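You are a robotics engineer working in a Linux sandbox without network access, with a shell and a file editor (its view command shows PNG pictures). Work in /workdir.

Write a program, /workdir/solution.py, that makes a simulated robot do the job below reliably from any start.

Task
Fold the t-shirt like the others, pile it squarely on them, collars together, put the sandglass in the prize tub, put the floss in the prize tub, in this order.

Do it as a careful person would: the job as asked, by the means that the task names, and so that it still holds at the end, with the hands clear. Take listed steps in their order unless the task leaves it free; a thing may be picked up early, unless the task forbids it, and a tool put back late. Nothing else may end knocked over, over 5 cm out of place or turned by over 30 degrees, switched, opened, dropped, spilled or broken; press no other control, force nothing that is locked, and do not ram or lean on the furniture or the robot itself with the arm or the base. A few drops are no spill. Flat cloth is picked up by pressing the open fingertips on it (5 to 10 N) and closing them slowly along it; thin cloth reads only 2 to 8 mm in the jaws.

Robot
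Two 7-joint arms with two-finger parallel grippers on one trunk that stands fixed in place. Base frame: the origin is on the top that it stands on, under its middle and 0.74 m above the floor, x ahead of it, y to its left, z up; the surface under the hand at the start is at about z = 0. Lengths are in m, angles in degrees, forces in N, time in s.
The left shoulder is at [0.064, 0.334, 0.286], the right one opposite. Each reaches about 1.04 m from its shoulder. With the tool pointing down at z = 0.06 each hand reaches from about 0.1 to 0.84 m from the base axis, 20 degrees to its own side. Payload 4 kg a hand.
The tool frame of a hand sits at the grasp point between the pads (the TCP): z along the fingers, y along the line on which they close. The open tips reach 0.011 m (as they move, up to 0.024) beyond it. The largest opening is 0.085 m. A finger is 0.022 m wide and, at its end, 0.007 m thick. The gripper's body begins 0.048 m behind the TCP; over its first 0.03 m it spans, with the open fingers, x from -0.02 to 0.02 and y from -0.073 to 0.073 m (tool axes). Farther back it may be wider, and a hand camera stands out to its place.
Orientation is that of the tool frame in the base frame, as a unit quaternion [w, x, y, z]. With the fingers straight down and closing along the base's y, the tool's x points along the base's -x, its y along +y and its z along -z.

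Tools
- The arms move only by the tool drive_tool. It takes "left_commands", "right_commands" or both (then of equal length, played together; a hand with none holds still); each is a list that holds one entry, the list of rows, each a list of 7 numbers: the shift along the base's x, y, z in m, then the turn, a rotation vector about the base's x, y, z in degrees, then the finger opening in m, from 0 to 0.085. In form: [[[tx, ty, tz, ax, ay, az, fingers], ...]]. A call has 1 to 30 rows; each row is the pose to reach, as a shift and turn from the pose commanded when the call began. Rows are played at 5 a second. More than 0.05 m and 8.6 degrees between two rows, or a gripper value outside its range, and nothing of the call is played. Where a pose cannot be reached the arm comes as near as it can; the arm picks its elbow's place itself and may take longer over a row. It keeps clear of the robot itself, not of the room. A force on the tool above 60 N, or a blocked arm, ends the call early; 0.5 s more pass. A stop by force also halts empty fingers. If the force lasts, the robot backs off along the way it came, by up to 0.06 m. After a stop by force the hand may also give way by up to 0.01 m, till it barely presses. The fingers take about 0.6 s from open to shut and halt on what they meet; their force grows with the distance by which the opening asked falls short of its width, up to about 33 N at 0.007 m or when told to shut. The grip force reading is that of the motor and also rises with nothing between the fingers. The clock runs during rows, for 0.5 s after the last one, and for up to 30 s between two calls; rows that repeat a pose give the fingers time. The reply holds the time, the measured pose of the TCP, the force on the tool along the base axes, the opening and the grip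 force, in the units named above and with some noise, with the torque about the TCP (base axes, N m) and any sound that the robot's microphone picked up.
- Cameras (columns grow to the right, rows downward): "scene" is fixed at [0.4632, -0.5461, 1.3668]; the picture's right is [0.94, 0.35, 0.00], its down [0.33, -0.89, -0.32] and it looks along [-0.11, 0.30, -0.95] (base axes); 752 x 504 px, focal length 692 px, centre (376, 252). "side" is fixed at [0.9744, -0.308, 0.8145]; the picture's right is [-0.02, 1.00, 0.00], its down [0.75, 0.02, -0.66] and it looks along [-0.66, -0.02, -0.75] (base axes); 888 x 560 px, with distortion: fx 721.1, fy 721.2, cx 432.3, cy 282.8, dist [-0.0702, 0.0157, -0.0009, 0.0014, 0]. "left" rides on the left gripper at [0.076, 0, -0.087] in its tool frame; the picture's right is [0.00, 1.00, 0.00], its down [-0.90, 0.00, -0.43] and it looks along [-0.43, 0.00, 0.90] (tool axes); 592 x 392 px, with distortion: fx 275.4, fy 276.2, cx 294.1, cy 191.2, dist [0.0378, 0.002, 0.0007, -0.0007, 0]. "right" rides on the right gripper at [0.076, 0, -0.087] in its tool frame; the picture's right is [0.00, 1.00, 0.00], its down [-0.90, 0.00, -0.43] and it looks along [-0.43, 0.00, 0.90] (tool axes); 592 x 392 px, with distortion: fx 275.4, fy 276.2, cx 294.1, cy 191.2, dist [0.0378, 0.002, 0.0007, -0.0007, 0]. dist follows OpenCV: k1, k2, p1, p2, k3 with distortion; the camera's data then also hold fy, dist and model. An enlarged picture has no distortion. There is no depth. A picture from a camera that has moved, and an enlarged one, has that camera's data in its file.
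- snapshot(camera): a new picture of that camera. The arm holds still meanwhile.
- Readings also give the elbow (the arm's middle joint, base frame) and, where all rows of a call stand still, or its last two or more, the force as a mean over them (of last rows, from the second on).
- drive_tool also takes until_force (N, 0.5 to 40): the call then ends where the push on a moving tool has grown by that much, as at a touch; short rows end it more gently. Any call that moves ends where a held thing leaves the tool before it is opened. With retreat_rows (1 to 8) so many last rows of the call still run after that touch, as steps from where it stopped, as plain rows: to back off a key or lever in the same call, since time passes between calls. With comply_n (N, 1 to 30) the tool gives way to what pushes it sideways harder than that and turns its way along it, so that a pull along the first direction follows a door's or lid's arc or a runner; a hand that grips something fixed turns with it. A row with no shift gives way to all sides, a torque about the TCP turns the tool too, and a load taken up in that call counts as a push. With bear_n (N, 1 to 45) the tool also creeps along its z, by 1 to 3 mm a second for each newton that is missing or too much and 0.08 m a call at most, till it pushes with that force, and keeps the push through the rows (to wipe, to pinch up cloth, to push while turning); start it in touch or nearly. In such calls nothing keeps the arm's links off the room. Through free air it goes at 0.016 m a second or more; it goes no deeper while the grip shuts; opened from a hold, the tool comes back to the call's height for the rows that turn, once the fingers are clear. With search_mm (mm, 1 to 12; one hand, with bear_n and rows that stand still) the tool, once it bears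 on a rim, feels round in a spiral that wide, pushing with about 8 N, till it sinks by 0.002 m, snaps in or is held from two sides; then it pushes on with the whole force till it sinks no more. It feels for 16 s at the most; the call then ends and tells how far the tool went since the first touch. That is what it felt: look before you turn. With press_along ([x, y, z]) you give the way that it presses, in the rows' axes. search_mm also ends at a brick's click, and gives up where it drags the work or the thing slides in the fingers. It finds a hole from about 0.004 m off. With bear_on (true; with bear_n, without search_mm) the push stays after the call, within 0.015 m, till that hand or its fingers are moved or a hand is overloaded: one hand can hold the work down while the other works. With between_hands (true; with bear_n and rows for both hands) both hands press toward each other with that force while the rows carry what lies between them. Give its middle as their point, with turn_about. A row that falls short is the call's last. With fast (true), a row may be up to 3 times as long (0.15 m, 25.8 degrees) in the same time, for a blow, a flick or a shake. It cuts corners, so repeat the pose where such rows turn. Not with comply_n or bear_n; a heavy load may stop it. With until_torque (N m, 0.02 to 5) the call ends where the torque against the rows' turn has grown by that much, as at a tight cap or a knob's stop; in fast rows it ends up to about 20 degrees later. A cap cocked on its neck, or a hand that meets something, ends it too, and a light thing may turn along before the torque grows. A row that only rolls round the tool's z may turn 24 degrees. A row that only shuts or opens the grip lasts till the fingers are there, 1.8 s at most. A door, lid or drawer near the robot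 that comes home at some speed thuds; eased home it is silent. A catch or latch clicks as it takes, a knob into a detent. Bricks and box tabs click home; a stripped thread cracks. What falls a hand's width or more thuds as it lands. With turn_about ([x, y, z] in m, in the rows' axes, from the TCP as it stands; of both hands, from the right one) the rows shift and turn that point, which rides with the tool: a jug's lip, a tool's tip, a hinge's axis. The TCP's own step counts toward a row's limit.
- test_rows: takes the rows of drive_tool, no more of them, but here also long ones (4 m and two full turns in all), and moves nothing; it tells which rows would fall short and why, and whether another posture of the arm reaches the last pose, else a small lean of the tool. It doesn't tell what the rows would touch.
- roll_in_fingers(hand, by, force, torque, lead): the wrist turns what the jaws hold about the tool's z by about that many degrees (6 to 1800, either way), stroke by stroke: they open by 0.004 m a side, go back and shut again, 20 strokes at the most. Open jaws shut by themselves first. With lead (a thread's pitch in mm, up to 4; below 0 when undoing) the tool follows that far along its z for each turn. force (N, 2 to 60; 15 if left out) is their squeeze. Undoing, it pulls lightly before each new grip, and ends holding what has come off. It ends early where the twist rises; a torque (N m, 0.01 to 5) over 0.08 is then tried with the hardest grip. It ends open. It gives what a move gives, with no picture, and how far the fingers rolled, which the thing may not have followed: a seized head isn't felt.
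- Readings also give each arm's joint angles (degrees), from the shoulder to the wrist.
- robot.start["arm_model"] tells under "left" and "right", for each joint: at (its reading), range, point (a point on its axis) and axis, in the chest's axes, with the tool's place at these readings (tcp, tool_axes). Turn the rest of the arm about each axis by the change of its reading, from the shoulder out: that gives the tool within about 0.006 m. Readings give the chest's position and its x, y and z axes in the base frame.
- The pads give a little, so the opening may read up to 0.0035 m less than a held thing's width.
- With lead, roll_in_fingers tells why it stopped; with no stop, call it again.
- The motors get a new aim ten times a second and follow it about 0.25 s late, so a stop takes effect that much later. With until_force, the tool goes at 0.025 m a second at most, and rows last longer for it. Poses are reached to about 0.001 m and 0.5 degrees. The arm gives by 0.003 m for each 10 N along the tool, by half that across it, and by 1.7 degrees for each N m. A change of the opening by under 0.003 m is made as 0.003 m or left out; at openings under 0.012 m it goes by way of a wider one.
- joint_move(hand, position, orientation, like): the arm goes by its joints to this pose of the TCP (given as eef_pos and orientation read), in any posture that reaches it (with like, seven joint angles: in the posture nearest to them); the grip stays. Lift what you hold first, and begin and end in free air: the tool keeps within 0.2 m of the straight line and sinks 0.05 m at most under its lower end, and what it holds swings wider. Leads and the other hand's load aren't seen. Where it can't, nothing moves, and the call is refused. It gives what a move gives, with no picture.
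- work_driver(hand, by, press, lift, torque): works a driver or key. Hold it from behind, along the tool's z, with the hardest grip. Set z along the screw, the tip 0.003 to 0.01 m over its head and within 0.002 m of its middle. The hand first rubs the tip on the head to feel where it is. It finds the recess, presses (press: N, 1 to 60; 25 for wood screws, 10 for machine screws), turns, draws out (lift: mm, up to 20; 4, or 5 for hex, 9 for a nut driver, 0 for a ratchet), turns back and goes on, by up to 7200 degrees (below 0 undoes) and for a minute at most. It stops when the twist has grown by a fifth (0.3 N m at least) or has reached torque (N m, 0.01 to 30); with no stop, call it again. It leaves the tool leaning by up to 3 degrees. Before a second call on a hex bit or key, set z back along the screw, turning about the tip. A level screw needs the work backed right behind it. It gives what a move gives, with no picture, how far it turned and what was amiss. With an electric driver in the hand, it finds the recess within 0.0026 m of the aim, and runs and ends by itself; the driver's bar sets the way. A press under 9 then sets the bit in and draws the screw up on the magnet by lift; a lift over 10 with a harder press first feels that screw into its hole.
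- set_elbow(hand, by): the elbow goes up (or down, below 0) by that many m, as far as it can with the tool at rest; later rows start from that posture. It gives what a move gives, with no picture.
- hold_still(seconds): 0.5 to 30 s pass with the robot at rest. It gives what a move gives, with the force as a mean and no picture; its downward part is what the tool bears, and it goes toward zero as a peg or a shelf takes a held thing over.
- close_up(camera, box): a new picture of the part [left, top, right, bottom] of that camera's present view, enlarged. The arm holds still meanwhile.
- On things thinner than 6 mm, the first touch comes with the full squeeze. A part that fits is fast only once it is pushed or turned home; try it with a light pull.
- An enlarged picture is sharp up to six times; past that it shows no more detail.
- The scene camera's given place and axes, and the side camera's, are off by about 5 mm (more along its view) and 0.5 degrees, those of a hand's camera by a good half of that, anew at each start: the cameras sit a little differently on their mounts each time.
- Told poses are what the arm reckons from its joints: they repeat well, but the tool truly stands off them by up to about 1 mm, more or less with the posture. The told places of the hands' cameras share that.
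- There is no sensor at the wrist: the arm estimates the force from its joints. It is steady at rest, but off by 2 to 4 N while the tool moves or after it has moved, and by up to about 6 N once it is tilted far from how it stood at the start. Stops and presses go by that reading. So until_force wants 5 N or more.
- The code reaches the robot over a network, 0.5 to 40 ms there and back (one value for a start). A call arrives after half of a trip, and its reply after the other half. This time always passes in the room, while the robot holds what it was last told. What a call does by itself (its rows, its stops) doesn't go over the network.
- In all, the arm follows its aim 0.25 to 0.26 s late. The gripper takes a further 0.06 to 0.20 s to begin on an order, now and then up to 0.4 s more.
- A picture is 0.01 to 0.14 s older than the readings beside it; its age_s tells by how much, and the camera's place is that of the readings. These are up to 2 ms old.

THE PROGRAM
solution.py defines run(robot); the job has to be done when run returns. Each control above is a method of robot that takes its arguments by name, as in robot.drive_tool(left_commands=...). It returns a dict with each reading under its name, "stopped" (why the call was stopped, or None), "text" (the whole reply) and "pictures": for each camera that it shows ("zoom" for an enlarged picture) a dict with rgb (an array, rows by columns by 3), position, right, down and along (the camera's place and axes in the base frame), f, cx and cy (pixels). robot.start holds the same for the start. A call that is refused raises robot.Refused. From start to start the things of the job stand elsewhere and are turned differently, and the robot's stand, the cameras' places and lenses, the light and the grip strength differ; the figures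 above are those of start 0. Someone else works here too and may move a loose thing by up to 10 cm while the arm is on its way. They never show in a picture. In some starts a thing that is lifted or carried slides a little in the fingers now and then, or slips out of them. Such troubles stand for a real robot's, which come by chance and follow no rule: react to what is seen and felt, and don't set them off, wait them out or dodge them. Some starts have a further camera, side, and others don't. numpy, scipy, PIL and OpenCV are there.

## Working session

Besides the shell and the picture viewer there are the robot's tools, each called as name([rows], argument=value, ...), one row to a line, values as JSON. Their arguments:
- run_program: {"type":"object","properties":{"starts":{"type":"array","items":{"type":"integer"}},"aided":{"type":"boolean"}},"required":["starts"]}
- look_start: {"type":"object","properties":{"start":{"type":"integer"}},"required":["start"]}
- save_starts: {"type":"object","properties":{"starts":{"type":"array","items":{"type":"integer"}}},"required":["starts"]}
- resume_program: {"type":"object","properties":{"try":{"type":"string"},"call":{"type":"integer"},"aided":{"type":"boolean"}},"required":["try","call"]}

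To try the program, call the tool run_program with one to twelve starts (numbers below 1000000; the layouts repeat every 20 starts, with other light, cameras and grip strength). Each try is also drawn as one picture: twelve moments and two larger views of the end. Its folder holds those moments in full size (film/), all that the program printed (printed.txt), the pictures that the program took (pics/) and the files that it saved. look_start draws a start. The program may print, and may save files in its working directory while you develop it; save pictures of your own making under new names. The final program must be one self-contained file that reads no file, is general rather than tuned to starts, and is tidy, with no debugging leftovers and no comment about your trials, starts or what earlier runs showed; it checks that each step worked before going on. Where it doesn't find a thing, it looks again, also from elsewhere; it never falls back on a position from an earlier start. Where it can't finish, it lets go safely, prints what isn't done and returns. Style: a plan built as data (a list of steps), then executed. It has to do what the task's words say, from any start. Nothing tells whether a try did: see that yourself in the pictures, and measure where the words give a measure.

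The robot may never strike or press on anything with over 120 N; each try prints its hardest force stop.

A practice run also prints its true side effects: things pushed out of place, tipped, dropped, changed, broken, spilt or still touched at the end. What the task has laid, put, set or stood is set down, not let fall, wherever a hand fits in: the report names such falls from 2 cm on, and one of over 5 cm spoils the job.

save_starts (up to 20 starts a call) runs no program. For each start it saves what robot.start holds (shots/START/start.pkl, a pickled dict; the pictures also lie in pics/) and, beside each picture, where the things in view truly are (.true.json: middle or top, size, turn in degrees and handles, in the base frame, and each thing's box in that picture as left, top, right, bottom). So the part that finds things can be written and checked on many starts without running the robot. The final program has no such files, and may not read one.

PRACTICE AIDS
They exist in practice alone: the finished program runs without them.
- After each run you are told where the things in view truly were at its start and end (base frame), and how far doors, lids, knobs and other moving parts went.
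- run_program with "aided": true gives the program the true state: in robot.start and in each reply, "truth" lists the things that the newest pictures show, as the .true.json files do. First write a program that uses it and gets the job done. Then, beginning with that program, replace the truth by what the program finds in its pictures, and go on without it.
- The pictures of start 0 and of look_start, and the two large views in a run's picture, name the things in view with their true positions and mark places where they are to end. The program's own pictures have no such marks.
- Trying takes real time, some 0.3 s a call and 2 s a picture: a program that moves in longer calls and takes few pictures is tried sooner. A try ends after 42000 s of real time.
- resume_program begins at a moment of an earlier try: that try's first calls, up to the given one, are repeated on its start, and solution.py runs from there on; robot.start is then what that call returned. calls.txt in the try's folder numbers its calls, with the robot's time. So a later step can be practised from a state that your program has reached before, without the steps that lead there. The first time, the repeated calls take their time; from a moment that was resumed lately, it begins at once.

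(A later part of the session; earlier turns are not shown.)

View /workdir/v/m.png

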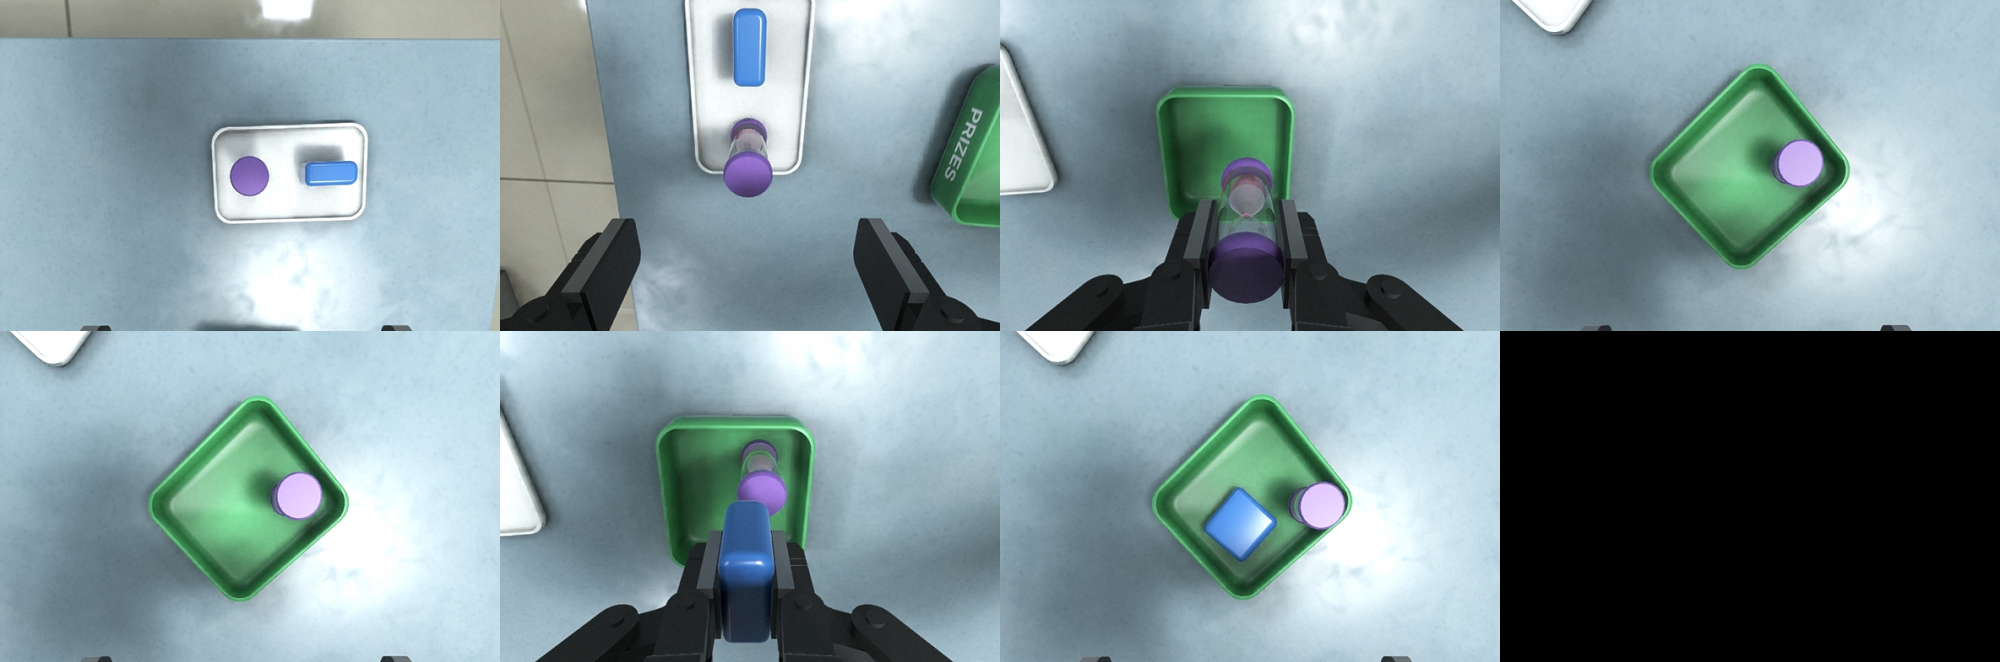

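```bash
cd /workdir; wc -l dev/*.py; cat dev/base.py
```

```text
   328 dev/base.py
    22 dev/brief.py
    19 dev/bul.py
    21 dev/cls.py
    22 dev/col.py
    14 dev/dbg.py
    17 dev/e1.py
    17 dev/e2.py
    22 dev/e3.py
    53 dev/e4.py
    18 dev/e5.py
    33 dev/e6.py
    24 dev/e7.py
    43 dev/e8.py
    35 dev/e9.py
    16 dev/ecommon.py
     2 dev/exp.py
   623 dev/job.py
    48 dev/kin.py
   113 dev/mock.py
    13 dev/mont.py
    14 dev/multi.py
     1 dev/only_prizes.py
    15 dev/ov.py
    15 dev/piles.py
    13 dev/pk.py
    41 dev/plan.py
    20 dev/probe.py
   129 dev/see.py
   235 dev/shirt.py
    28 dev/states.py
    22 dev/t1.py
    78 dev/trace.py
    19 dev/vis.py
  2133 total
"""Spreads and folds a crumpled t-shirt, piles it, and puts the sandglass and the floss in the prize tub."""
import contextlib
import itertools
import math
from dataclasses import dataclass, replace

import cv2
import numpy as np
from scipy import ndimage, optimize
from scipy.spatial.transform import Rotation

HANDS = ("left", "right")
SIDE = {"left": 1, "right": -1}
OTHER = {"left": "right", "right": "left"}
SHOULDER = {"left": np.array([0.06, 0.33, 0.286]), "right": np.array([0.06, -0.33, 0.286])}
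UPPER_ARM, FOREARM, WRIST_TO_TCP = 0.421, 0.314, 0.31
CAMERA_ON_TOOL = np.array([0.076, 0.0, -0.087])
OPEN = 0.085
GIVE = 0.0006           # how far a pressing hand stands off its aim, for each newton
TIP = 0.024             # how far the shut fingertips stand beyond the TCP
UP = np.array([0.0, 0.0, 1.0])


class Trouble(Exception):
    """A step did not go as planned and may be tried again."""


class Spoiled(Trouble):
    """The shirt has to be spread anew."""


# ---------------------------------------------------------------- geometry

def norm(v):
    return np.linalg.norm(v, axis=-1)


def unit(v):
    v = np.asarray(v, float)
    return v / np.maximum(norm(v), 1e-9)[..., None]


def heading(v):
    return math.degrees(math.atan2(v[1], v[0]))


def toward(angle):
    return np.stack([np.cos(np.radians(angle)), np.sin(np.radians(angle))], -1)


def leftward(v):
    return np.stack([-v[..., 1], v[..., 0]], -1)


def wrap(angle, period=360.0):
    return (angle + period / 2) % period - period / 2


def at(xy, z):
    xy = np.asarray(xy, float)
    return np.concatenate([xy[..., :2], np.broadcast_to(z, xy.shape[:-1])[..., None]], -1)


def outline_points(corners, spacing):
    corners = np.asarray(corners, float)
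    return np.vstack([np.linspace(p, q, max(1, round(norm(q - p) / spacing)), endpoint=False)
                      for p, q in zip(corners, np.roll(corners, -1, 0))])


def inner_points(corners, spacing):
    corners = np.float32(corners)
    grid = itertools.product(*(np.arange(low, high, spacing) for low, high in zip(corners.min(0), corners.max(0))))
    return np.array([p for p in grid if cv2.pointPolygonTest(corners, (float(p[0]), float(p[1])), False) > 0])


def rectangle(x0, x1, y0, y1):
    return np.array([(x0, y0), (x1, y0), (x1, y1), (x0, y1)])


def mirrored(half):
    half = np.asarray(half, float)
    return np.vstack([half, half[::-1] * (1, -1)])


@dataclass
class Frame:
    """A place and a heading on the table."""
    origin: np.ndarray
    angle: float

    def world(self, local):
        u, local = toward(self.angle), np.asarray(local, float)
        return self.origin + local[..., :1] * u + local[..., 1:2] * leftward(u)

    def local(self, world):
        u, d = toward(self.angle), np.asarray(world, float)[..., :2] - self.origin
        return np.stack([d @ u, d @ leftward(u)], -1)

    def ahead(self, distance):
        return Frame(self.world((distance, 0.0)), self.angle)


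TABLE = Frame(np.zeros(2), 0.0)


# ---------------------------------------------------------------- reach
# A pose is [x, y, z, yaw, lean_x, lean_y, opening]: fingers down, turned by yaw (never wrapped, so that it
# follows the wrist's roll), then the tips swung toward the lean vector by its length in degrees.

def aim(pos=None, yaw=None, lean=None, grip=None):
    """A pose in which whatever is left out stays as it is."""
    pose = np.full(7, np.nan)
    for part, value in ((slice(0, 3), pos), (3, yaw), (slice(4, 6), lean), (6, grip)):
        if value is not None:
            pose[part] = value
    return pose


def swing(lean):
    return Rotation.from_rotvec([lean[1], -lean[0], 0.0], degrees=True)


def tool_rotation(pose):
    return swing(pose[4:6]) * Rotation.from_euler("yz", [180, pose[3]], degrees=True)


def outward(hand, pos):
    return heading(np.asarray(pos[:2]) - SHOULDER[hand][:2])


def skeleton(hand, tcp, lean):
    """Elbow, wrist and tool direction of an arm with its elbow up."""
    tilt = np.radians(norm(lean))
    tool = at(unit(lean) * np.sin(tilt)[..., None], -np.cos(tilt))
    wrist = tcp - WRIST_TO_TCP * tool
    span = np.clip(norm(wrist - SHOULDER[hand]), 0.15, UPPER_ARM + FOREARM - 1e-3)[..., None]
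    along = unit(wrist - SHOULDER[hand])
    foot = (UPPER_ARM ** 2 - FOREARM ** 2 + span ** 2) / (2 * span)
    rise = unit(UP - along * along[..., 2:]) * np.sqrt(np.maximum(UPPER_ARM ** 2 - foot ** 2, 0))
    return SHOULDER[hand] + along * foot + rise, wrist, tool


def strain(hand, tcp, lean=(0.0, 0.0)):
    """By about how many metres a pose lies outside the arm's easy reach."""
    elbow, wrist, tool = skeleton(hand, np.asarray(tcp, float), np.asarray(lean, float))
    span = norm(wrist - SHOULDER[hand])
    bend = np.degrees(np.arccos(np.clip((unit(wrist - elbow) * tool).sum(-1), -1, 1)))
    elbow_out = ((elbow - SHOULDER[hand])[..., :2] * unit((wrist - SHOULDER[hand])[..., :2])).sum(-1)
    return (np.maximum(0.25 - span, 0) + np.maximum(span - 0.70, 0) + 0.003 * np.maximum(bend - 108, 0)
            + 0.7 * np.maximum(0.04 - elbow_out, 0))


def least_lean(hand, tcp, direction=None, wish=(0.0, 0.0), most=70):
    """The lean nearest to the wish, varied along one direction, that brings a place into easy reach."""
    direction = outward(hand, tcp) if direction is None else direction
    change = np.arange(-most, most + 1.0)
    leans = np.asarray(wish) + change[:, None] * toward(direction)
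    return leans[np.argmin(strain(hand, tcp, leans) + 2e-4 * np.abs(change))]


def within_wrist(hand, pos, yaw):
    return float(np.clip(yaw, outward(hand, pos) + 15, outward(hand, pos) + 345))


def easy(hand, tcp, yaw, grip=None, lean=0.0):
    """A pose at this place, as near to the yaw and the outward lean as the arm easily allows."""
    wish = lean * toward(outward(hand, tcp))
    return aim(tcp, within_wrist(hand, tcp, yaw), least_lean(hand, tcp, wish=wish), grip)


def on_tips(pose):
    """The pose shifted so that the fingertips come under the place where the TCP was."""
    return pose - np.r_[TIP * np.sin(np.radians(pose[4:6])), np.zeros(5)]


def arm_gap(left_tcp, right_tcp):
    """The least distance between the middle lines of the two arms, with the fingers down."""
    chains = []
    for hand, tcp in zip(HANDS, (left_tcp, right_tcp)):
        elbow, wrist, _ = skeleton(hand, tcp, np.zeros(2))
        joints = [SHOULDER[hand] + 0 * tcp, elbow, wrist, tcp]
        chains.append(np.stack([p + (q - p) * k for p, q in zip(joints, joints[1:]) for k in (0, 0.33, 0.67)], -2))
    return norm(chains[0][..., :, None, :] - chains[1][..., None, :, :]).min((-1, -2))


def effort(frame, stations):
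    """How awkward some (weight, height, {hand: point in the frame}) stations are for the arms."""
    total = 0.0
    for weight, z, points in stations:
        tcp = {hand: at(frame.world(point), z) for hand, point in points.items()}
        for hand, place in tcp.items():
            out = unit((place - SHOULDER[hand])[..., :2])
            leans = (-10, 10, 30) if z > 0.2 else (0,)
            total = total + weight * np.min([strain(hand, place, lean * out) for lean in leans], 0)
        if len(tcp) == 2:
            wanted = np.minimum(0.17, norm(tcp["left"] - tcp["right"]) - 0.005)
            total = total + np.maximum(wanted - arm_gap(tcp["left"], tcp["right"]), 0)
    return total


def best_yaw(hand, yaw, stations, period=180.0):
    """The equivalent yaw that keeps the wrist farthest from its stop at all (place, added turn) stations."""
    options = yaw % period + period * np.arange(-2, 2 + 720 // period)
    off = [np.abs(options + turn - outward(hand, pos) - 180) for pos, turn in stations]
    return float(options[np.argmin(np.max(off, 0))])


# ---------------------------------------------------------------- motion

class Arms:
    """Plays absolute poses through drive_tool and keeps track of what was commanded."""

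    def __init__(self, robot):
        self.robot, self.last, self.pose = robot, robot.start, {}
        self.laden = dict.fromkeys(HANDS, False)
        for hand in HANDS:
            opening = self.opening(hand)
            self.pose[hand] = aim(grip=min(OPEN, opening) if opening > 0.015 else 0.0)
            self.sync(hand, anew=True)

    def opening(self, hand):
        return self.last[hand + "_opening"]

    def position(self, hand):
        return np.array(self.last[hand + "_eef_pos"], float)

    def sync(self, hand, anew=False):
        w, x, y, z = self.last[hand + "_orientation"]
        rotation, pose = Rotation.from_quat([x, y, z, w]), self.pose[hand]
        tool = rotation.apply(UP)
        pose[:3] = self.position(hand)
        pose[4:6] = unit(tool[:2]) * math.degrees(math.acos(np.clip(-tool[2], -1, 1)))
        if anew:
            pose[3] = outward(hand, pose) + 180 - SIDE[hand] * self.last[hand + "_joint angles"][6]
        pose[3] += wrap(heading((swing(pose[4:6]).inv() * rotation).apply([-1, 0, 0])) - pose[3])

    def rows(self, hand, track):
        start = self.pose[hand]
        back = tool_rotation(start).inv()
        return [[np.r_[p[:3] - start[:3], (tool_rotation(p) * back).as_rotvec(degrees=True), p[6]].tolist()
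                 for p in track]]

    def tracks(self, legs, fast):
        now = {h: self.pose[h].copy() for h in HANDS if any(h in leg for leg in legs)}
        tracks = {h: [] for h in now}
        longest, widest = (0.12, 20.0) if fast else (0.045, 7.0)
        for leg in legs:
            goal = {h: np.where(np.isnan(leg.get(h, aim())), now[h], leg.get(h, aim())) for h in now}
            count = max(leg.get("rows", 1), *(
                math.ceil(max(norm((goal[h] - now[h])[:3]) / min(longest, leg.get("step", longest)),
                              norm((goal[h] - now[h])[3:6]) / widest)) for h in now))
            for h in now:
                track = np.linspace(now[h], goal[h], count + 1)[1:]
                track[:, 6] = goal[h][6]
                tracks[h].extend(track)
            now = goal
        return tracks

    def commands(self, tracks):
        return {hand + "_commands": self.rows(hand, track) for hand, track in tracks.items()}

    def move(self, *legs, fast=False, **options):
        """Plays legs of the form {hand: pose, "rows": least rows, "step": longest row}; tells if it got there."""
        tracks = self.tracks(legs, fast)
        if fast:
            options["fast"] = True
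        for first in range(0, len(next(iter(tracks.values()))), 30):
            part = {hand: track[first:first + 30] for hand, track in tracks.items()}
            self.last = self.robot.drive_tool(**self.commands(part), **options)
            short = any(norm(self.position(hand) - track[-1][:3]) > 0.012 for hand, track in part.items())
            for hand, track in part.items():
                self.pose[hand] = track[-1].copy()
                if short or self.last["stopped"] or "bear_n" in options:
                    self.sync(hand)
                    self.pose[hand][2] -= GIVE * options.get("bear_n", 0)
            if short or self.last["stopped"]:
                return False
        return True

    def verdict(self, *legs):
        """What the robot says of a path, without moving."""
        tracks = self.tracks(legs, fast=True)
        count = len(next(iter(tracks.values())))
        picks = np.linspace(0, count - 1, min(count, 30)).round().astype(int)
        try:
            return self.robot.test_rows(**self.commands({hand: np.array(t)[picks] for hand, t in tracks.items()}))["text"]
        except self.robot.Refused:
            return "it would fall short"

    def reaches(self, *legs):
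        return "fall short" not in self.verdict(*legs)

    def go_straight(self, goals):
        """Takes the hands straight to their poses unless the robot would meet itself on the way."""
        return "would meet" not in self.verdict(goals) and self.move(goals, {hand: aim() for hand in goals}, fast=True)

    def repose(self, hand, pose):
        """Takes an empty hand to a pose by its joints, into the plain elbow-up posture."""
        x, y, z, w = tool_rotation(pose).as_quat()
        out = outward(hand, pose)
        like = [-SIDE[hand] * out, 20, 0, 80, 0, 80, SIDE[hand] * (180 + out - pose[3])]
        try:
            self.last = self.robot.joint_move(hand=hand, position=pose[:3].tolist(), orientation=[w, x, y, z], like=like)
        except self.robot.Refused:
            return
        self.sync(hand, anew=True)

    def raise_elbow(self, hand):
        pose = self.pose[hand]
        droop = skeleton(hand, pose[:3], pose[4:6])[0][2] - self.last[hand + "_elbow"][2]
        if droop > 0.015:
            with contextlib.suppress(self.robot.Refused):
                self.last = self.robot.set_elbow(hand=hand, by=float(droop))

    def travel(self, goals):
        """Takes the hands through free air to full poses, mending an awkward posture on the way."""
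        arrived = self.go_straight(goals)
        for hand, pose in goals.items():
            self.raise_elbow(hand)
            joints = self.last[hand + "_joint angles"]
            if abs(joints[2]) > 70 or joints[1] < -15 or norm(self.position(hand) - pose[:3]) > 0.012:
                self.repose(hand, pose)
                arrived = False
        arrived = arrived or self.go_straight(goals)
        for hand in goals:
            self.pose[hand][:3] = self.position(hand)
        return arrived
```

```bash
cd /workdir; cat dev/job.py dev/plan.py
```

```text
# ---------------------------------------------------------------- handling cloth

HOVER = 0.16            # the height at which empty hands come over their work
HANG = 0.16             # how far from its fold a folded shirt is pinched
THIN, THICK = 0.0012, 0.0048        # the least jaw opening on one layer of cloth, and on a whole folded shirt
SWEEP = 0.035           # how far the fingers smooth an edge that they have laid down
CAMERAS_APART = {"left": 270.0, "right": 90.0}      # yaws that let the hands work side by side
SIGNS = {"tub": (green, 0.002), "sandglass": (purple, 0.00012), "floss": (blue, 0.00012)}    # colour, least area
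PLACES = np.array(list(itertools.product(np.arange(0.14, 0.72, 0.015), np.arange(-0.39, 0.4, 0.015))))


@dataclass
class Prize:
    """A small thing: how high it stands, and where it goes in the tub, from the tub's middle."""
    height: float
    spot: tuple
    neighbour: str


PRIZES = {"sandglass": Prize(0.07, (0.026, 0.017), "floss"), "floss": Prize(0.042, (0.02, 0.008), "sandglass")}
FLOOR, RIM = 0.006, 0.037       # the heights of the tub's and the tray's floors, and of the tub's rim


@dataclass
class Sling:
    """Cloth in one or two hands: a frame between them, and each hand's offset and yaw in that frame."""
    frame: Frame
    offset: dict
    yaw: dict

    @staticmethod
    def of(grips, frame):
        return Sling(frame, {hand: frame.local(grip.xy) for hand, grip in grips.items()},
                     {hand: grip.yaw - frame.angle for hand, grip in grips.items()})

    def path(self, *stops, z=ON_CLOTH):
        """The legs through some stops (frame, height, outward lean, longest step); a repeated stop is a pause."""
        now, legs = np.r_[self.frame.origin, z, self.frame.angle, 0.0], []
        for frame, z, lean, step in stops:
            goal = np.r_[frame.origin, z, frame.angle, lean]
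            count = math.ceil(max(norm((goal - now)[:3]) / step, abs(goal[3] - now[3]) / 12, 1))
            for p in np.linspace(now, goal, count + 1)[1:]:
                places = {hand: at(Frame(p[:2], p[3]).world(offset), p[2]) for hand, offset in self.offset.items()}
                legs.append({hand: on_tips(easy(hand, place, p[3] + self.yaw[hand], lean=p[4])) for hand, place in places.items()})
            now = goal
        return legs

    def laying(self, centre, target, length, spare=0.0, turn=0.4, peel=False, z=ON_CLOTH):
        """The legs that hang cloth of some length up over its centre, with a share of the turn made, and draw it down
        until the hands stand at the target; the spare part of its length is let down in a heap first. Dragged off
        the table, sleeves fall to the upper side; peeled off, they fall to the lower one, as a turned-over shirt needs."""
        start, first = self.frame, target.ahead(length - spare + 0.045)
        way, turn = centre - start.origin, turn * (target.angle - start.angle)
        lift = [(Frame(start.origin + 0.3 * way, start.angle), max(z, 0.17), 0, 0.06)]
        if peel:
            lift = [(Frame(start.origin + 0.15 * way, start.angle), 0.24, 0, 0.06),
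                    (Frame(start.origin + 0.33 * unit(way), start.angle + turn / 2), length, 0, 0.06)]
        high = (Frame((centre + first.origin) / 2, start.angle + turn), length + 0.055, 0, 0.07)
        hanging, down = (first, length + 0.05, 0, 0.05), (target, 0.031, 0, 0.04)
        return self.path(*lift, high, hanging, hanging, (first, length - spare + 0.05, 0, 0.05),
                         (target.ahead(0.06), 0.072, 0, 0.06), down, down, z=z)


@dataclass
class Lay:
    """A way to lay the shirt: with these pinches, so that the start frame between them becomes the target."""
    cost: float
    grips: dict
    start: Frame
    target: Frame
    spare: float = 0.0
    turns_over: bool = False


def pair_frame(grips, left_side=1):
    """The frame between two hands' pinches that has the left hand on the given side of its x."""
    left, right = (grips[hand].xy for hand in HANDS)
    return Frame((left + right) / 2, 90 + wrap(heading(left - right) - 90) - 90 * left_side)


def grip_effort(grips):
    """How awkward it is to reach two pinches; with the arms well crossed it cannot be done."""
    points = {hand: grip.xy for hand, grip in grips.items()}
    crossing = max(points["right"][1] - points["left"][1], 0)
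    if crossing > 0.11 or any(grip.too_far(hand) for hand, grip in grips.items()):
        return np.inf
    return effort(TABLE, [(2.0, ON_CLOTH, points)]) + 0.6 * crossing


def laying_stations(held, length, spare=0.0):
    hanging = {hand: np.add(xy, (length - spare + 0.04, 0)) for hand, xy in held.items()}
    return [(0.5, 0.03, held), (1.3, length + 0.05, hanging)]


def drape(span, depth, width):
    """The room that hanging cloth takes when it is drawn down onto the table."""
    return mirrored([(-0.02, span / 2 + 0.03), (0.7 * depth, width / 2), (depth, min(0.12, width / 2))])


class Job:
    """The robot's knowledge of the table and the skills that the plan's steps call."""

    def __init__(self, robot):
        self.arms = Arms(robot)
        self.eyes = Eyes(robot, self.arms)
        self.room = self.edge = self.pile = self.shirt = None
        self.places = {}

    # ---- the table

    def survey(self):
        """Finds the things on the table and the free room between them."""
        for x, spread in ((0.49, 0.22), (0.4, 0.2), (0.56, 0.32)):
            pictures = self.eyes.look_with_both(x, spread)
            rgb, seen = top_view(pictures)
            edge = far_edge(rgb, seen)
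            seen &= painted(rectangle(0.1, edge + 0.05, -0.7, 0.7))
            things = {name: blobs(colour(rgb) & seen, least) for name, (colour, least) in SIGNS.items()}
            piles = [mask for mask, _ in folded_shirts(rgb, seen)]
            if all(things.values()) and (piles or self.pile):
                break
        else:
            raise Trouble("not everything on the table can be found")
        self.places.update({name: points_of(found[0]).mean(0) for name, found in things.items()})
        if piles:
            leftmost = max((points_of(mask).mean(0) for mask in piles), key=lambda xy: xy[1])
            if self.pile is None or 0.04 < norm(leftmost - self.pile.frame.origin) < 0.15:
                self.measure_pile(leftmost)
        loose = blobs(orange(rgb) & seen & ~self.pile.zone(0.05), 0.004)
        self.places["shirt"] = points_of(loose[0]).mean(0) if loose else None
        taken = (self.pile.zone(0.015) | things["tub"][0] | grown(things["sandglass"][0] | things["floss"][0], 0.03)
                 | painted(rectangle(0.0, 0.07, -0.75, 0.75)))
        for hand in HANDS:
            taken |= painted(SHOULDER[hand][:2] + 0.06 * toward(np.arange(0, 360, 30)))
        self.room, self.edge = distance_to(taken) - distance_to(~taken), edge

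    def clearance(self, points, overhang=0.0):
        """How far points are from the things on the table and from its far edge."""
        return np.minimum(sample(self.room, points), self.edge + 0.015 + overhang - points[..., 0])

    def measure_pile(self, xy):
        """Measures the pile from straight above; the first time a fingertip also feels how high it is."""
        for height in (0.5, 0.6, 0.55, 0.62):
            picture = self.eyes.look(xy, height, ["left"])
            found = folded_shirts(*top_view([picture], 0.05))
            if found:
                mask, tooth = min(found, key=lambda shirt: norm(points_of(shirt[0]).mean(0) - xy))
                xy = points_of(mask).mean(0)
                if norm(xy - picture["position"][:2]) < 0.06:
                    break
        if not found:
            raise Trouble("the pile is not in view")
        top, eye = self.pile.top if self.pile else self.feel_height("left", xy), picture["position"]
        outline, mark = (eye[:2] + (points - eye[:2]) * (eye[2] - top) / (eye[2] - 0.05)
                         for points in (contour_of(mask), points_of(tooth)))
        frame, length, width = enclosing_box(outline)
        frame.angle = wrap(frame.angle + 180 * (frame.local(mark).mean(0)[0] < 0))
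        self.pile = Pile(frame, length, width, top)

    def feel_height(self, hand, xy):
        above = easy(hand, at(xy, 0.135), 180.0, 0.0)
        if not (self.arms.travel({hand: above}) and self.touch_down(hand, 0.035, 0.003)):
            raise Trouble("the pile's height cannot be felt")
        top = self.arms.position(hand)[2] - TIP
        self.arms.move({hand: above}, fast=True)
        return top

    def see_cloth(self, z=0.005):
        """Looks at the loose shirt, from further places as long as it is not wholly in view."""
        xy, pictures = self.places["shirt"], []
        for _ in range(4):
            xy = np.clip(xy, (0.28, -0.45), (0.6, 0.45))
            pictures.append(self.eyes.look(xy, 0.63))
            rgb, seen = top_view(pictures, z)
            found = blobs(orange(rgb) & seen & ~self.pile.zone(0.01), 0.01)
            found = [blob for blob in found if area_of(blob & ~self.pile.zone(0.06)) > 0.003]
            if not found:
                raise Spoiled("the shirt is not where it was left")
            cloth = Cloth(found[0])
            cut = cloth.contour[sample(distance_to(~seen), cloth.contour) < 0.004]
            if not len(cut):
                break
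            xy = (cut[np.argmax(norm(cut - xy))] + cloth.centre) / 2
        self.places["shirt"] = (cloth.points.min(0) + cloth.points.max(0)) / 2
        return cloth

    def find_places(self, footprint, stations, angles, overhang=0.0):
        """For each angle the frame in which a footprint has room and the stations are easy to reach, with its cost."""
        points = np.vstack([outline_points(footprint, 0.03), inner_points(footprint, 0.05)])
        for angle in angles:
            room = self.clearance(Frame(PLACES[:, None], angle).world(points), overhang).min(1)
            cost = 2 * np.maximum(0.025 - room, 0) + 0.15 * np.maximum(0.08 - room, 0) + 5e-5 * abs(wrap(angle, 90))
            likely = np.argsort(cost)[:400]
            cost = cost[likely] + effort(Frame(PLACES[likely], angle), stations)
            yield cost.min(), Frame(PLACES[likely[np.argmin(cost)]], angle)

    def has_room(self, grips):
        return self.clearance(np.array([grip.xy for grip in grips])).min() > 0.025

    # ---- taking cloth up and laying it down

    def approach(self, grips, paths, level=0.0):
        """Brings the hands over their pinches; gives the first of some paths that is in reach from there, or None."""
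        rest = {hand: rest_pose(hand) for hand in HANDS}
        above = {hand: grip.hover(hand, level + HOVER) for hand, grip in grips.items()}
        down = {hand: grip.pose(hand, level + ON_CLOTH) for hand, grip in grips.items()}
        if self.arms.travel(rest | above):
            for legs in paths:
                if self.arms.reaches(down, *legs):
                    return legs
        self.arms.travel(rest)
        return None

    def pinch(self, grips, level=0.0, least=THIN):
        """Presses the open fingertips on the cloth and closes them slowly along it."""
        z = level + ON_CLOTH
        self.arms.move(*({hand: grip.pose(hand, height) for hand, grip in grips.items()} for height in (z + 0.03, z)),
                       fast=True)
        closing = [{hand: grip.pose(hand, z, share) + np.r_[0.0006, 0.0006, np.zeros(5)] * (-1) ** k
                    for hand, grip in grips.items()} for k, share in enumerate((0.75, 0.5, 0.3, 0.0, 0.0))]
        self.arms.move({hand: aim() for hand in grips} | {"rows": 2}, *closing, bear_n=7)
        self.arms.laden.update({hand: True for hand in grips})
        if len(self.holders(least)) < len(grips):
            self.release(grips, 0.03, -SWEEP * np.mean([grip.inward for grip in grips.values()], 0), 0.01)
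            raise Trouble("the fingers missed the cloth or a part of it")

    def holders(self, least=THIN):
        return [hand for hand in HANDS if self.arms.laden[hand] and self.arms.opening(hand) > least]

    def release(self, hands, opening=0.03, sweep=(0.0, 0.0), rise=0.0):
        """Opens the hands and lifts them; a sweep before that smooths a pinched edge out."""
        ends = {hand: self.arms.pose[hand][:3] + at(sweep, rise) for hand in hands}
        clear = {hand: easy(hand, end + (0.12 - rise) * UP, self.arms.pose[hand][3]) for hand, end in ends.items()}
        swept = [{hand: aim(end) for hand, end in ends.items()} | {"step": 0.015 + rise / 2}] if any(sweep) else []
        self.arms.move({hand: aim(grip=opening) for hand in hands}, *swept, clear, fast=True)
        self.arms.laden.update({hand: False for hand in hands})

    def carry(self, legs, least=THIN):
        """Moves held cloth; if that fails, what is still held is laid down in the open."""
        hands = self.holders()
        if not self.arms.move(*legs, fast=True) or self.holders(least) != hands:
            self.lay_aside()
            raise Spoiled("the shirt slipped or the arms were held up")

    def lay_aside(self):
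        keeper = self.holders()[:1]
        free = [hand for hand in HANDS if self.arms.laden[hand] and hand not in keeper]
        if free:
            self.release(free)
            self.arms.travel({hand: rest_pose(hand) for hand in free})
        for hand in keeper:
            pose = self.arms.pose[hand].copy()
            for _, target in sorted(self.strand_places(hand), key=lambda place: place[0]):
                sling = Sling.of({hand: Grip(pose[:2], pose[3])}, Frame(pose[:2], target.angle))
                legs = sling.laying(pose[:2], target, 0.49, z=pose[2])
                if self.arms.reaches(*legs) and self.arms.move(*legs, fast=True):
                    self.release(keeper)
                    return

    def lay(self, cloth, options, length):
        """Lays the shirt in the easiest of some ways that is in reach; gives where the hands let go."""
        for option in sorted((option for option in options if option.cost < np.inf), key=lambda option: option.cost)[:10]:
            start, target = option.start, option.target
            ends = {hand: target.world(start.local(grip.xy)) for hand, grip in option.grips.items()}
            grips = {hand: replace(grip, yaw=best_yaw(hand, grip.yaw, [(grip.xy, 0), (ends[hand], target.angle - start.angle)]))
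                     for hand, grip in option.grips.items()}
            legs = self.approach(grips, (Sling.of(grips, start).laying(cloth.centre, target, length, option.spare, turn, peel)
                                         for peel in (True, False)[not option.turns_over:] for turn in (0.4, 0.8)))
            if legs:
                self.pinch(grips)
                self.carry(legs)
                by_edge = any(grip.tilt for grip in grips.values())
                self.release(grips, 0.024 if by_edge else 0.04, -SWEEP * by_edge * toward(target.angle))
                self.places["shirt"] = target.world(((length - option.spare) / 2 - 0.02, 0.0))
< truncated lines 276-388 >
...railing - ends[1]) > norm(trailing - ends[0]) + 0.08)]
            yield "trailing", self.lay_by_corners, [partner, cloth.tip_near(trailing, 0.03)]
        anchor = ends[0] if done[-1] == "tip" else cloth.centre
        farthest = cloth.contour[np.argmax(norm(cloth.contour - anchor))]
        if done[-1] == "tip" and norm(farthest - anchor) > 0.43:
            yield "ends", self.lay_by_corners, [anchor, farthest]
        yield "tip", self.lay_by_tip, anchor

    # ---- folding

    def see_shirt(self, core, whole, z, least_cover=0.93, most_stray=0.04):
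        """Looks at the shirt, which must have the given outline, and updates its frame."""
        cloth = self.see_cloth(z)
        match = cloth.match(core, whole, self.shirt.angle)
        if match.cover < least_cover or match.stray > most_stray:
            raise Spoiled("the shirt has not the shape that it should have by now")
        self.shirt = match.frame
        return cloth

    def fold_over(self, starts, ends, yaws, inward, end_height, arc=0.88, bite=BITE):
        """Lays an edge over from the start points to the end points, in the shirt's frame, with the cloth hanging plumb."""
        inward, grips, legs = self.shirt.angle + inward, {}, []
        for hand, xy in starts.items():
            xy = self.shirt.world(xy)
            grips[hand] = edge_grip(xy, inward, within_wrist(hand, xy, self.shirt.angle + yaws[hand]), bite)
        ways = {hand: self.shirt.world(xy) - bite * toward(inward) - grips[hand].xy for hand, xy in ends.items()}
        count = 2 * max(3, round(max(map(norm, ways.values())) / 0.05))
        for share in np.linspace(0, 1, count + 1)[np.r_[1:count + 1, count]]:
            low, rise = ON_CLOTH + (end_height - ON_CLOTH) * share, arc * min(share, 1 - share)
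            legs.append({hand: on_tips(easy(hand, at(grip.xy + ways[hand] * share, low + rise * norm(ways[hand])), grip.yaw))
                         for hand, grip in grips.items()})
        if not self.approach(grips, [legs]):
            raise Spoiled("the fold is out of reach")
        self.pinch(grips)
        self.carry(legs)
        self.release(grips, 0.024, SWEEP * toward(inward))

    def fold_side(self, side, done):
        """Folds one side with its sleeve onto the back; the sides that are done lie folded already."""
        cloth = self.see_shirt(folded(BODY, done), folded(SHIRT, done), 0.005)
        local = self.shirt.local(cloth.contour)
        sleeve = local[(local[:, 0] > 0.3) & (local[:, 0] < 0.33)]
        tip = sleeve[np.argmax(sleeve @ (0.1, side))]
        near, far = HANDS if side < 0 else HANDS[::-1]
        starts = {near: (0.018, cloth.extent(self.shirt, 1, side, (0.01, 0.035))), far: tip - (0.0, 0.004 * side)}
        crease = cloth.edge(self.shirt, side, 0.02, 0.16) - side * FLAP
        creases = {near: crease, far: crease + np.clip(0.8 * (cloth.neck(self.shirt) + side * HALF_WIDTH - crease), -0.01, 0.01)}
        ends = {hand: (a, 2 * creases[hand] - b) for hand, (a, b) in starts.items()}
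        self.fold_over(starts, ends, {near: 180, far: 180}, -90 * side, 0.036)

    def tuck_in(self):
        """Folds in what still sticks out at the sides, such as a sleeve that lay under the shirt."""
        for _ in range(3):
            excess, a, b = self.see_shirt(STRIP, STRIP, 0.01).bulge(self.shirt)
            if excess < 0.009:
                return
            hand, side = ("left", 1) if b > 0 else ("right", -1)
            self.fold_over({hand: (a, b)}, {hand: (a, side * 0.03)}, {hand: 180}, -90 * side, 0.042, bite=min(excess, BITE))
        raise Spoiled("something keeps sticking out at the side")

    def fold_half(self):
        """Folds the hem over onto the shoulders."""
        cloth = self.see_shirt(STRIP, STRIP, 0.01)
        shoulders = cloth.extent(self.shirt, 0, 1, (-HALF_WIDTH, HALF_WIDTH)) - 0.014
        starts = {hand: (cloth.extent(self.shirt, 0, -1, (b - 0.01, b + 0.01)), b) for hand, b in HOLDS.items()}
        self.fold_over(starts, {hand: (shoulders, b) for hand, b in HOLDS.items()}, CAMERAS_APART, 0, 0.044, 0.95)
        self.places["shirt"] = self.shirt.world((0.32, 0.0))

    def pile_up(self):
        """Lifts the folded shirt by its open end and draws it down onto the pile, fold first and front up."""
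        self.measure_pile(self.pile.frame.origin)
        cloth = self.see_shirt(PACKET, PACKET, 0.015, 0.9, 0.06)
        frame, top = self.shirt, self.pile.top
        self.check_square(cloth, frame.ahead(PACKET[:, 0].mean()))
        line = cloth.extent(frame, 0, -1, (-0.07, 0.07)) + HANG
        edges = {hand: cloth.extent(frame, 0, 1, (b - 0.01, b + 0.01)) for hand, b in HOLDS.items()}
        grips = {hand: edge_grip(frame.world((a, HOLDS[hand])), frame.angle + 180, frame.angle + CAMERAS_APART[hand],
                                 a - line, scoop=8) for hand, a in edges.items()}
        start, end = frame.ahead(line), self.pile.frame.ahead(0.1 - HANG)
        over, down = (end.ahead(0.225), top + 0.275, 0, 0.05), (end, top + 0.037, 10, 0.03)
        hanging = [(start.ahead(-0.045), 0.13, 0, 0.04), (start.ahead(-0.155), 0.25, 0, 0.05),
                   (start.ahead(-0.165), top + 0.275, 0, 0.05)]
        sling = Sling.of(grips, start)
        legs = sling.path(*hanging, over, over, over, (end.ahead(0.215), top + 0.216, 0, 0.03),
                          (end.ahead(0.06), top + 0.086, 6, 0.03), down, down)
        if not self.approach(grips, [legs]):
            raise Trouble("the way to the pile is out of reach")
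        self.pinch(grips, least=THICK)
        lifted = len(sling.path(*hanging))
        self.carry(legs[:lifted], 0.9 * THICK)
        self.carry(legs[lifted:])
        self.release(HANDS, 0.03, -0.04 * toward(end.angle), 0.015)
        self.check_pile()

    def check_pile(self):
        """Makes sure that the shirt lies square on the pile with its print smooth and in its place."""
        picture = self.eyes.look(self.pile.frame.origin, 0.52, ["left"])
        rgb, seen = top_view([picture], self.pile.top + 0.012)
        found = blobs(orange(rgb) & seen & self.pile.zone(0.15), 0.015)
        if not found:
            raise Spoiled("the pile is not in view")
        cloth, frame = Cloth(found[0]), self.pile.frame
        self.check_square(cloth, frame)
        if area_of(cloth.print) < 0.0043 or (np.abs(frame.local(points_of(cloth.print)).mean(0) - (0.038, 0)) > (0.024, 0.02)).any():
            raise Spoiled("the front of the folded shirt is not smooth and straight")

    def check_square(self, cloth, frame):
        """Makes sure that cloth is a folded shirt of the pile's size, square about a frame's origin."""
        outline, size = frame.local(cloth.contour), np.array([self.pile.length, self.pile.width]) + 0.01
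        if (np.abs(outline) > size / 2 + 0.021).any():
            raise Spoiled("the folded shirt does not lie square")
        edges = {side: cloth.edge(frame, side, -0.08, 0.08) for side in (1, -1)}
        if edges[1] - edges[-1] > size[1] + 0.02 or any((side * (outline[:, 1] - b)).max() > 0.016 for side, b in edges.items()):
            raise Spoiled("something sticks out of the folded shirt")

    # ---- the prizes

    def sign_of(self, name, picture, z, near):
        """The points of a thing's colour in a picture, taken at the height z, or None."""
        rgb, seen = top_view([picture], z)
        colour, least = SIGNS[name]
        found = blobs(colour(rgb) & seen & (distance_to(painted(near + rectangle(0, RES, 0, RES))) < 0.2), least / 2)
        if not found:
            return None
        close = grown(found[0], 0.055)
        return np.vstack([points_of(blob) for blob in found if (blob & close).any()])

    def find(self, name, z, hand="right"):
        """Brings the camera straight over a thing; gives its box, with the picture."""
        for attempt in range(6):
            picture = self.eyes.look(self.places[name], z + 0.26, [hand])
            points = self.sign_of(name, picture, z, self.places[name])
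            if points is None:
                self.survey()
                continue
            frame, length, width = enclosing_box(points)
            off, self.places[name] = norm(frame.origin - self.places[name]), frame.origin
            if off < 0.015:
                return frame, length, width, picture
        raise Trouble(f"the {name} cannot be found")

    def still_at(self, name, hand, z, frame, length, width):
        """Whether a thing, seen from where the hand is now, still lies in its box."""
        points = self.sign_of(name, self.eyes.picture(hand, NEAR_BOX), z, frame.origin)
        if points is None:
            return False
        inside = (np.abs(frame.local(points)) < (length / 2 + 0.008, width / 2 + 0.008)).all(1)
        return inside.mean() > (0.9 if name == "tub" else 0.4)

    def touch_down(self, hand, z, step):
        """Lowers a hand to a height or until it meets something; tells if it met something."""
        self.arms.move({hand: aim(at(self.arms.pose[hand], z)), "step": step}, until_force=6)
        return bool(self.arms.last["stopped"])

    def grasp(self, name, hand):
        """Takes a prize across its narrow side; gives its height and the height of the TCP over its foot."""
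        prize = PRIZES[name]
        frame, length, width, picture = self.find(name, FLOOR + prize.height, hand)
        slim = length > 1.45 * width
        standing = slim == (name == "floss")
        height = prize.height if standing else 0.022
        if not standing:
            frame, length, width = enclosing_box(self.sign_of(name, picture, height, frame.origin))
        neighbour = self.sign_of(prize.neighbour, picture, RIM, frame.origin)
        way = frame.angle if slim or not standing or neighbour is None else heading(neighbour.mean(0) - frame.origin)
        level = FLOOR + max(height - 0.01, 0.024)
        hover = easy(hand, at(frame.origin, FLOOR + height + 0.06), best_yaw(hand, way, [(frame.origin, 0)]), OPEN)
        if not self.arms.travel({hand: hover}):
            raise Trouble(f"the hand does not get to the {name}")
        if not self.still_at(name, hand, FLOOR + height, frame, length, width):
            raise Trouble(f"the {name} has moved")
        self.arms.move({hand: aim(at(frame.origin, FLOOR + height + 0.035), grip=min(width + 0.026, OPEN))})
        if self.touch_down(hand, level, 0.005) and self.arms.position(hand)[2] > level + 0.008:
            self.release([hand], OPEN)
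            raise Trouble(f"the fingers met something on their way to the {name}")
        shut = max(width - 0.012, 0.0)
        self.arms.move({hand: aim(grip=shut), "rows": 2})
        self.arms.laden[hand] = True
        if self.arms.opening(hand) < shut + 0.003:
            self.release([hand], width + 0.026)
            raise Trouble(f"the fingers missed the {name}")
        return self.arms.position(hand)[2] - FLOOR

    def check_held(self, name, hand):
        if self.arms.opening(hand) < self.arms.pose[hand][6] + 0.003:
            self.release([hand], 0.05)
            raise Trouble(f"the {name} slipped from the fingers")

    def in_tub(self, name, tub, picture):
        points = self.sign_of(name, picture, RIM, tub.origin)
        return points is not None and (np.abs(tub.local(points.mean(0))) < (0.052, 0.048)).all()

    def spot_in_tub(self, name, tub, picture):
        """The prize's spot in that quarter of the tub which is farthest from the other prize."""
        prize = PRIZES[name]
        spots = tub.world(np.array(list(itertools.product((1, -1), repeat=2))) * prize.spot)
        if not self.in_tub(prize.neighbour, tub, picture):
            return spots[np.argmin(spots[:, 0])]
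        other = self.sign_of(prize.neighbour, picture, RIM, tub.origin)
        return spots[np.argmax(norm(spots[:, None] - other).min(1))]

    def put_in_tub(self, name):
        """Sets a prize down in the tub and makes sure that it is there."""
        hand = "right"
        tub, length, width, picture = self.find("tub", RIM, hand)
        if self.in_tub(name, tub, picture):
            return
        spot = tub.local(self.spot_in_tub(name, tub, picture))
        hang = self.grasp(name, hand)
        high = RIM + PRIZES["sandglass"].height + hang
        self.arms.move({hand: aim(at(self.arms.pose[hand], high))})
        for _ in range(3):
            self.check_held(name, hand)
            xy = tub.world(spot)
            self.arms.move({hand: easy(hand, at(xy, high), best_yaw(hand, tub.angle, [(xy, 0)]))})
            self.check_held(name, hand)
            if self.still_at("tub", hand, RIM, tub, length, width):
                break
            moved, length, width, _ = self.find("tub", RIM, hand)
            tub = Frame(moved.origin, tub.angle + wrap(moved.angle - tub.angle, 180))
        self.arms.move({hand: aim(at(self.arms.pose[hand], RIM + hang + 0.015))})
        self.check_held(name, hand)
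        self.touch_down(hand, FLOOR + hang - 0.005, 0.003)
        self.release([hand], self.arms.opening(hand) + 0.012)
        self.places[name] = tub.world(spot)
        tub, _, _, picture = self.find("tub", RIM, hand)
        if not self.in_tub(name, tub, picture):
            raise Trouble(f"the {name} is not in the tub")

    def stand_clear(self):
        """Lets go of whatever is held, low over the table, and takes the hands away."""
        for hand in HANDS:
            if self.arms.laden[hand]:
                self.touch_down(hand, 0.035, 0.005)
                self.release([hand], 0.05)
        self.arms.travel({hand: rest_pose(hand) for hand in HANDS})

# ---------------------------------------------------------------- the plan

@dataclass
class Step:
    what: str
    skill: object
    arguments: tuple = ()
    tries: int = 4


PLAN = [
    Step("spread the t-shirt face down", Job.spread, tries=8),
    Step("fold in its right side", Job.fold_side, (-1, ())),
    Step("fold in its left side", Job.fold_side, (1, (-1,))),
    Step("tuck in what sticks out", Job.tuck_in),
    Step("fold it in half", Job.fold_half),
    Step("lay it on the pile", Job.pile_up),
    Step("put the sandglass in the prize tub", Job.put_in_tub, ("sandglass",), tries=6),
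    Step("put the floss in the prize tub", Job.put_in_tub, ("floss",), tries=6),
]


def run(robot):
    """Works through the plan; a step that fails is tried again, and a spoiled shirt starts the plan anew."""
    job, index, failures = Job(robot), 0, [0] * len(PLAN)
    while index < len(PLAN):
        step = PLAN[index]
        try:
            step.skill(job, *step.arguments)
            index += 1
        except (Trouble, robot.Refused) as trouble:
            print(f"{step.what}: {trouble}")
            failures[index] += 1
            job.stand_clear()
            if failures[index] >= step.tries:
                print("Not done:", "; ".join(rest.what for rest in PLAN[index:]))
                return
            if isinstance(trouble, Spoiled):
                index = 0
    job.stand_clear()
```

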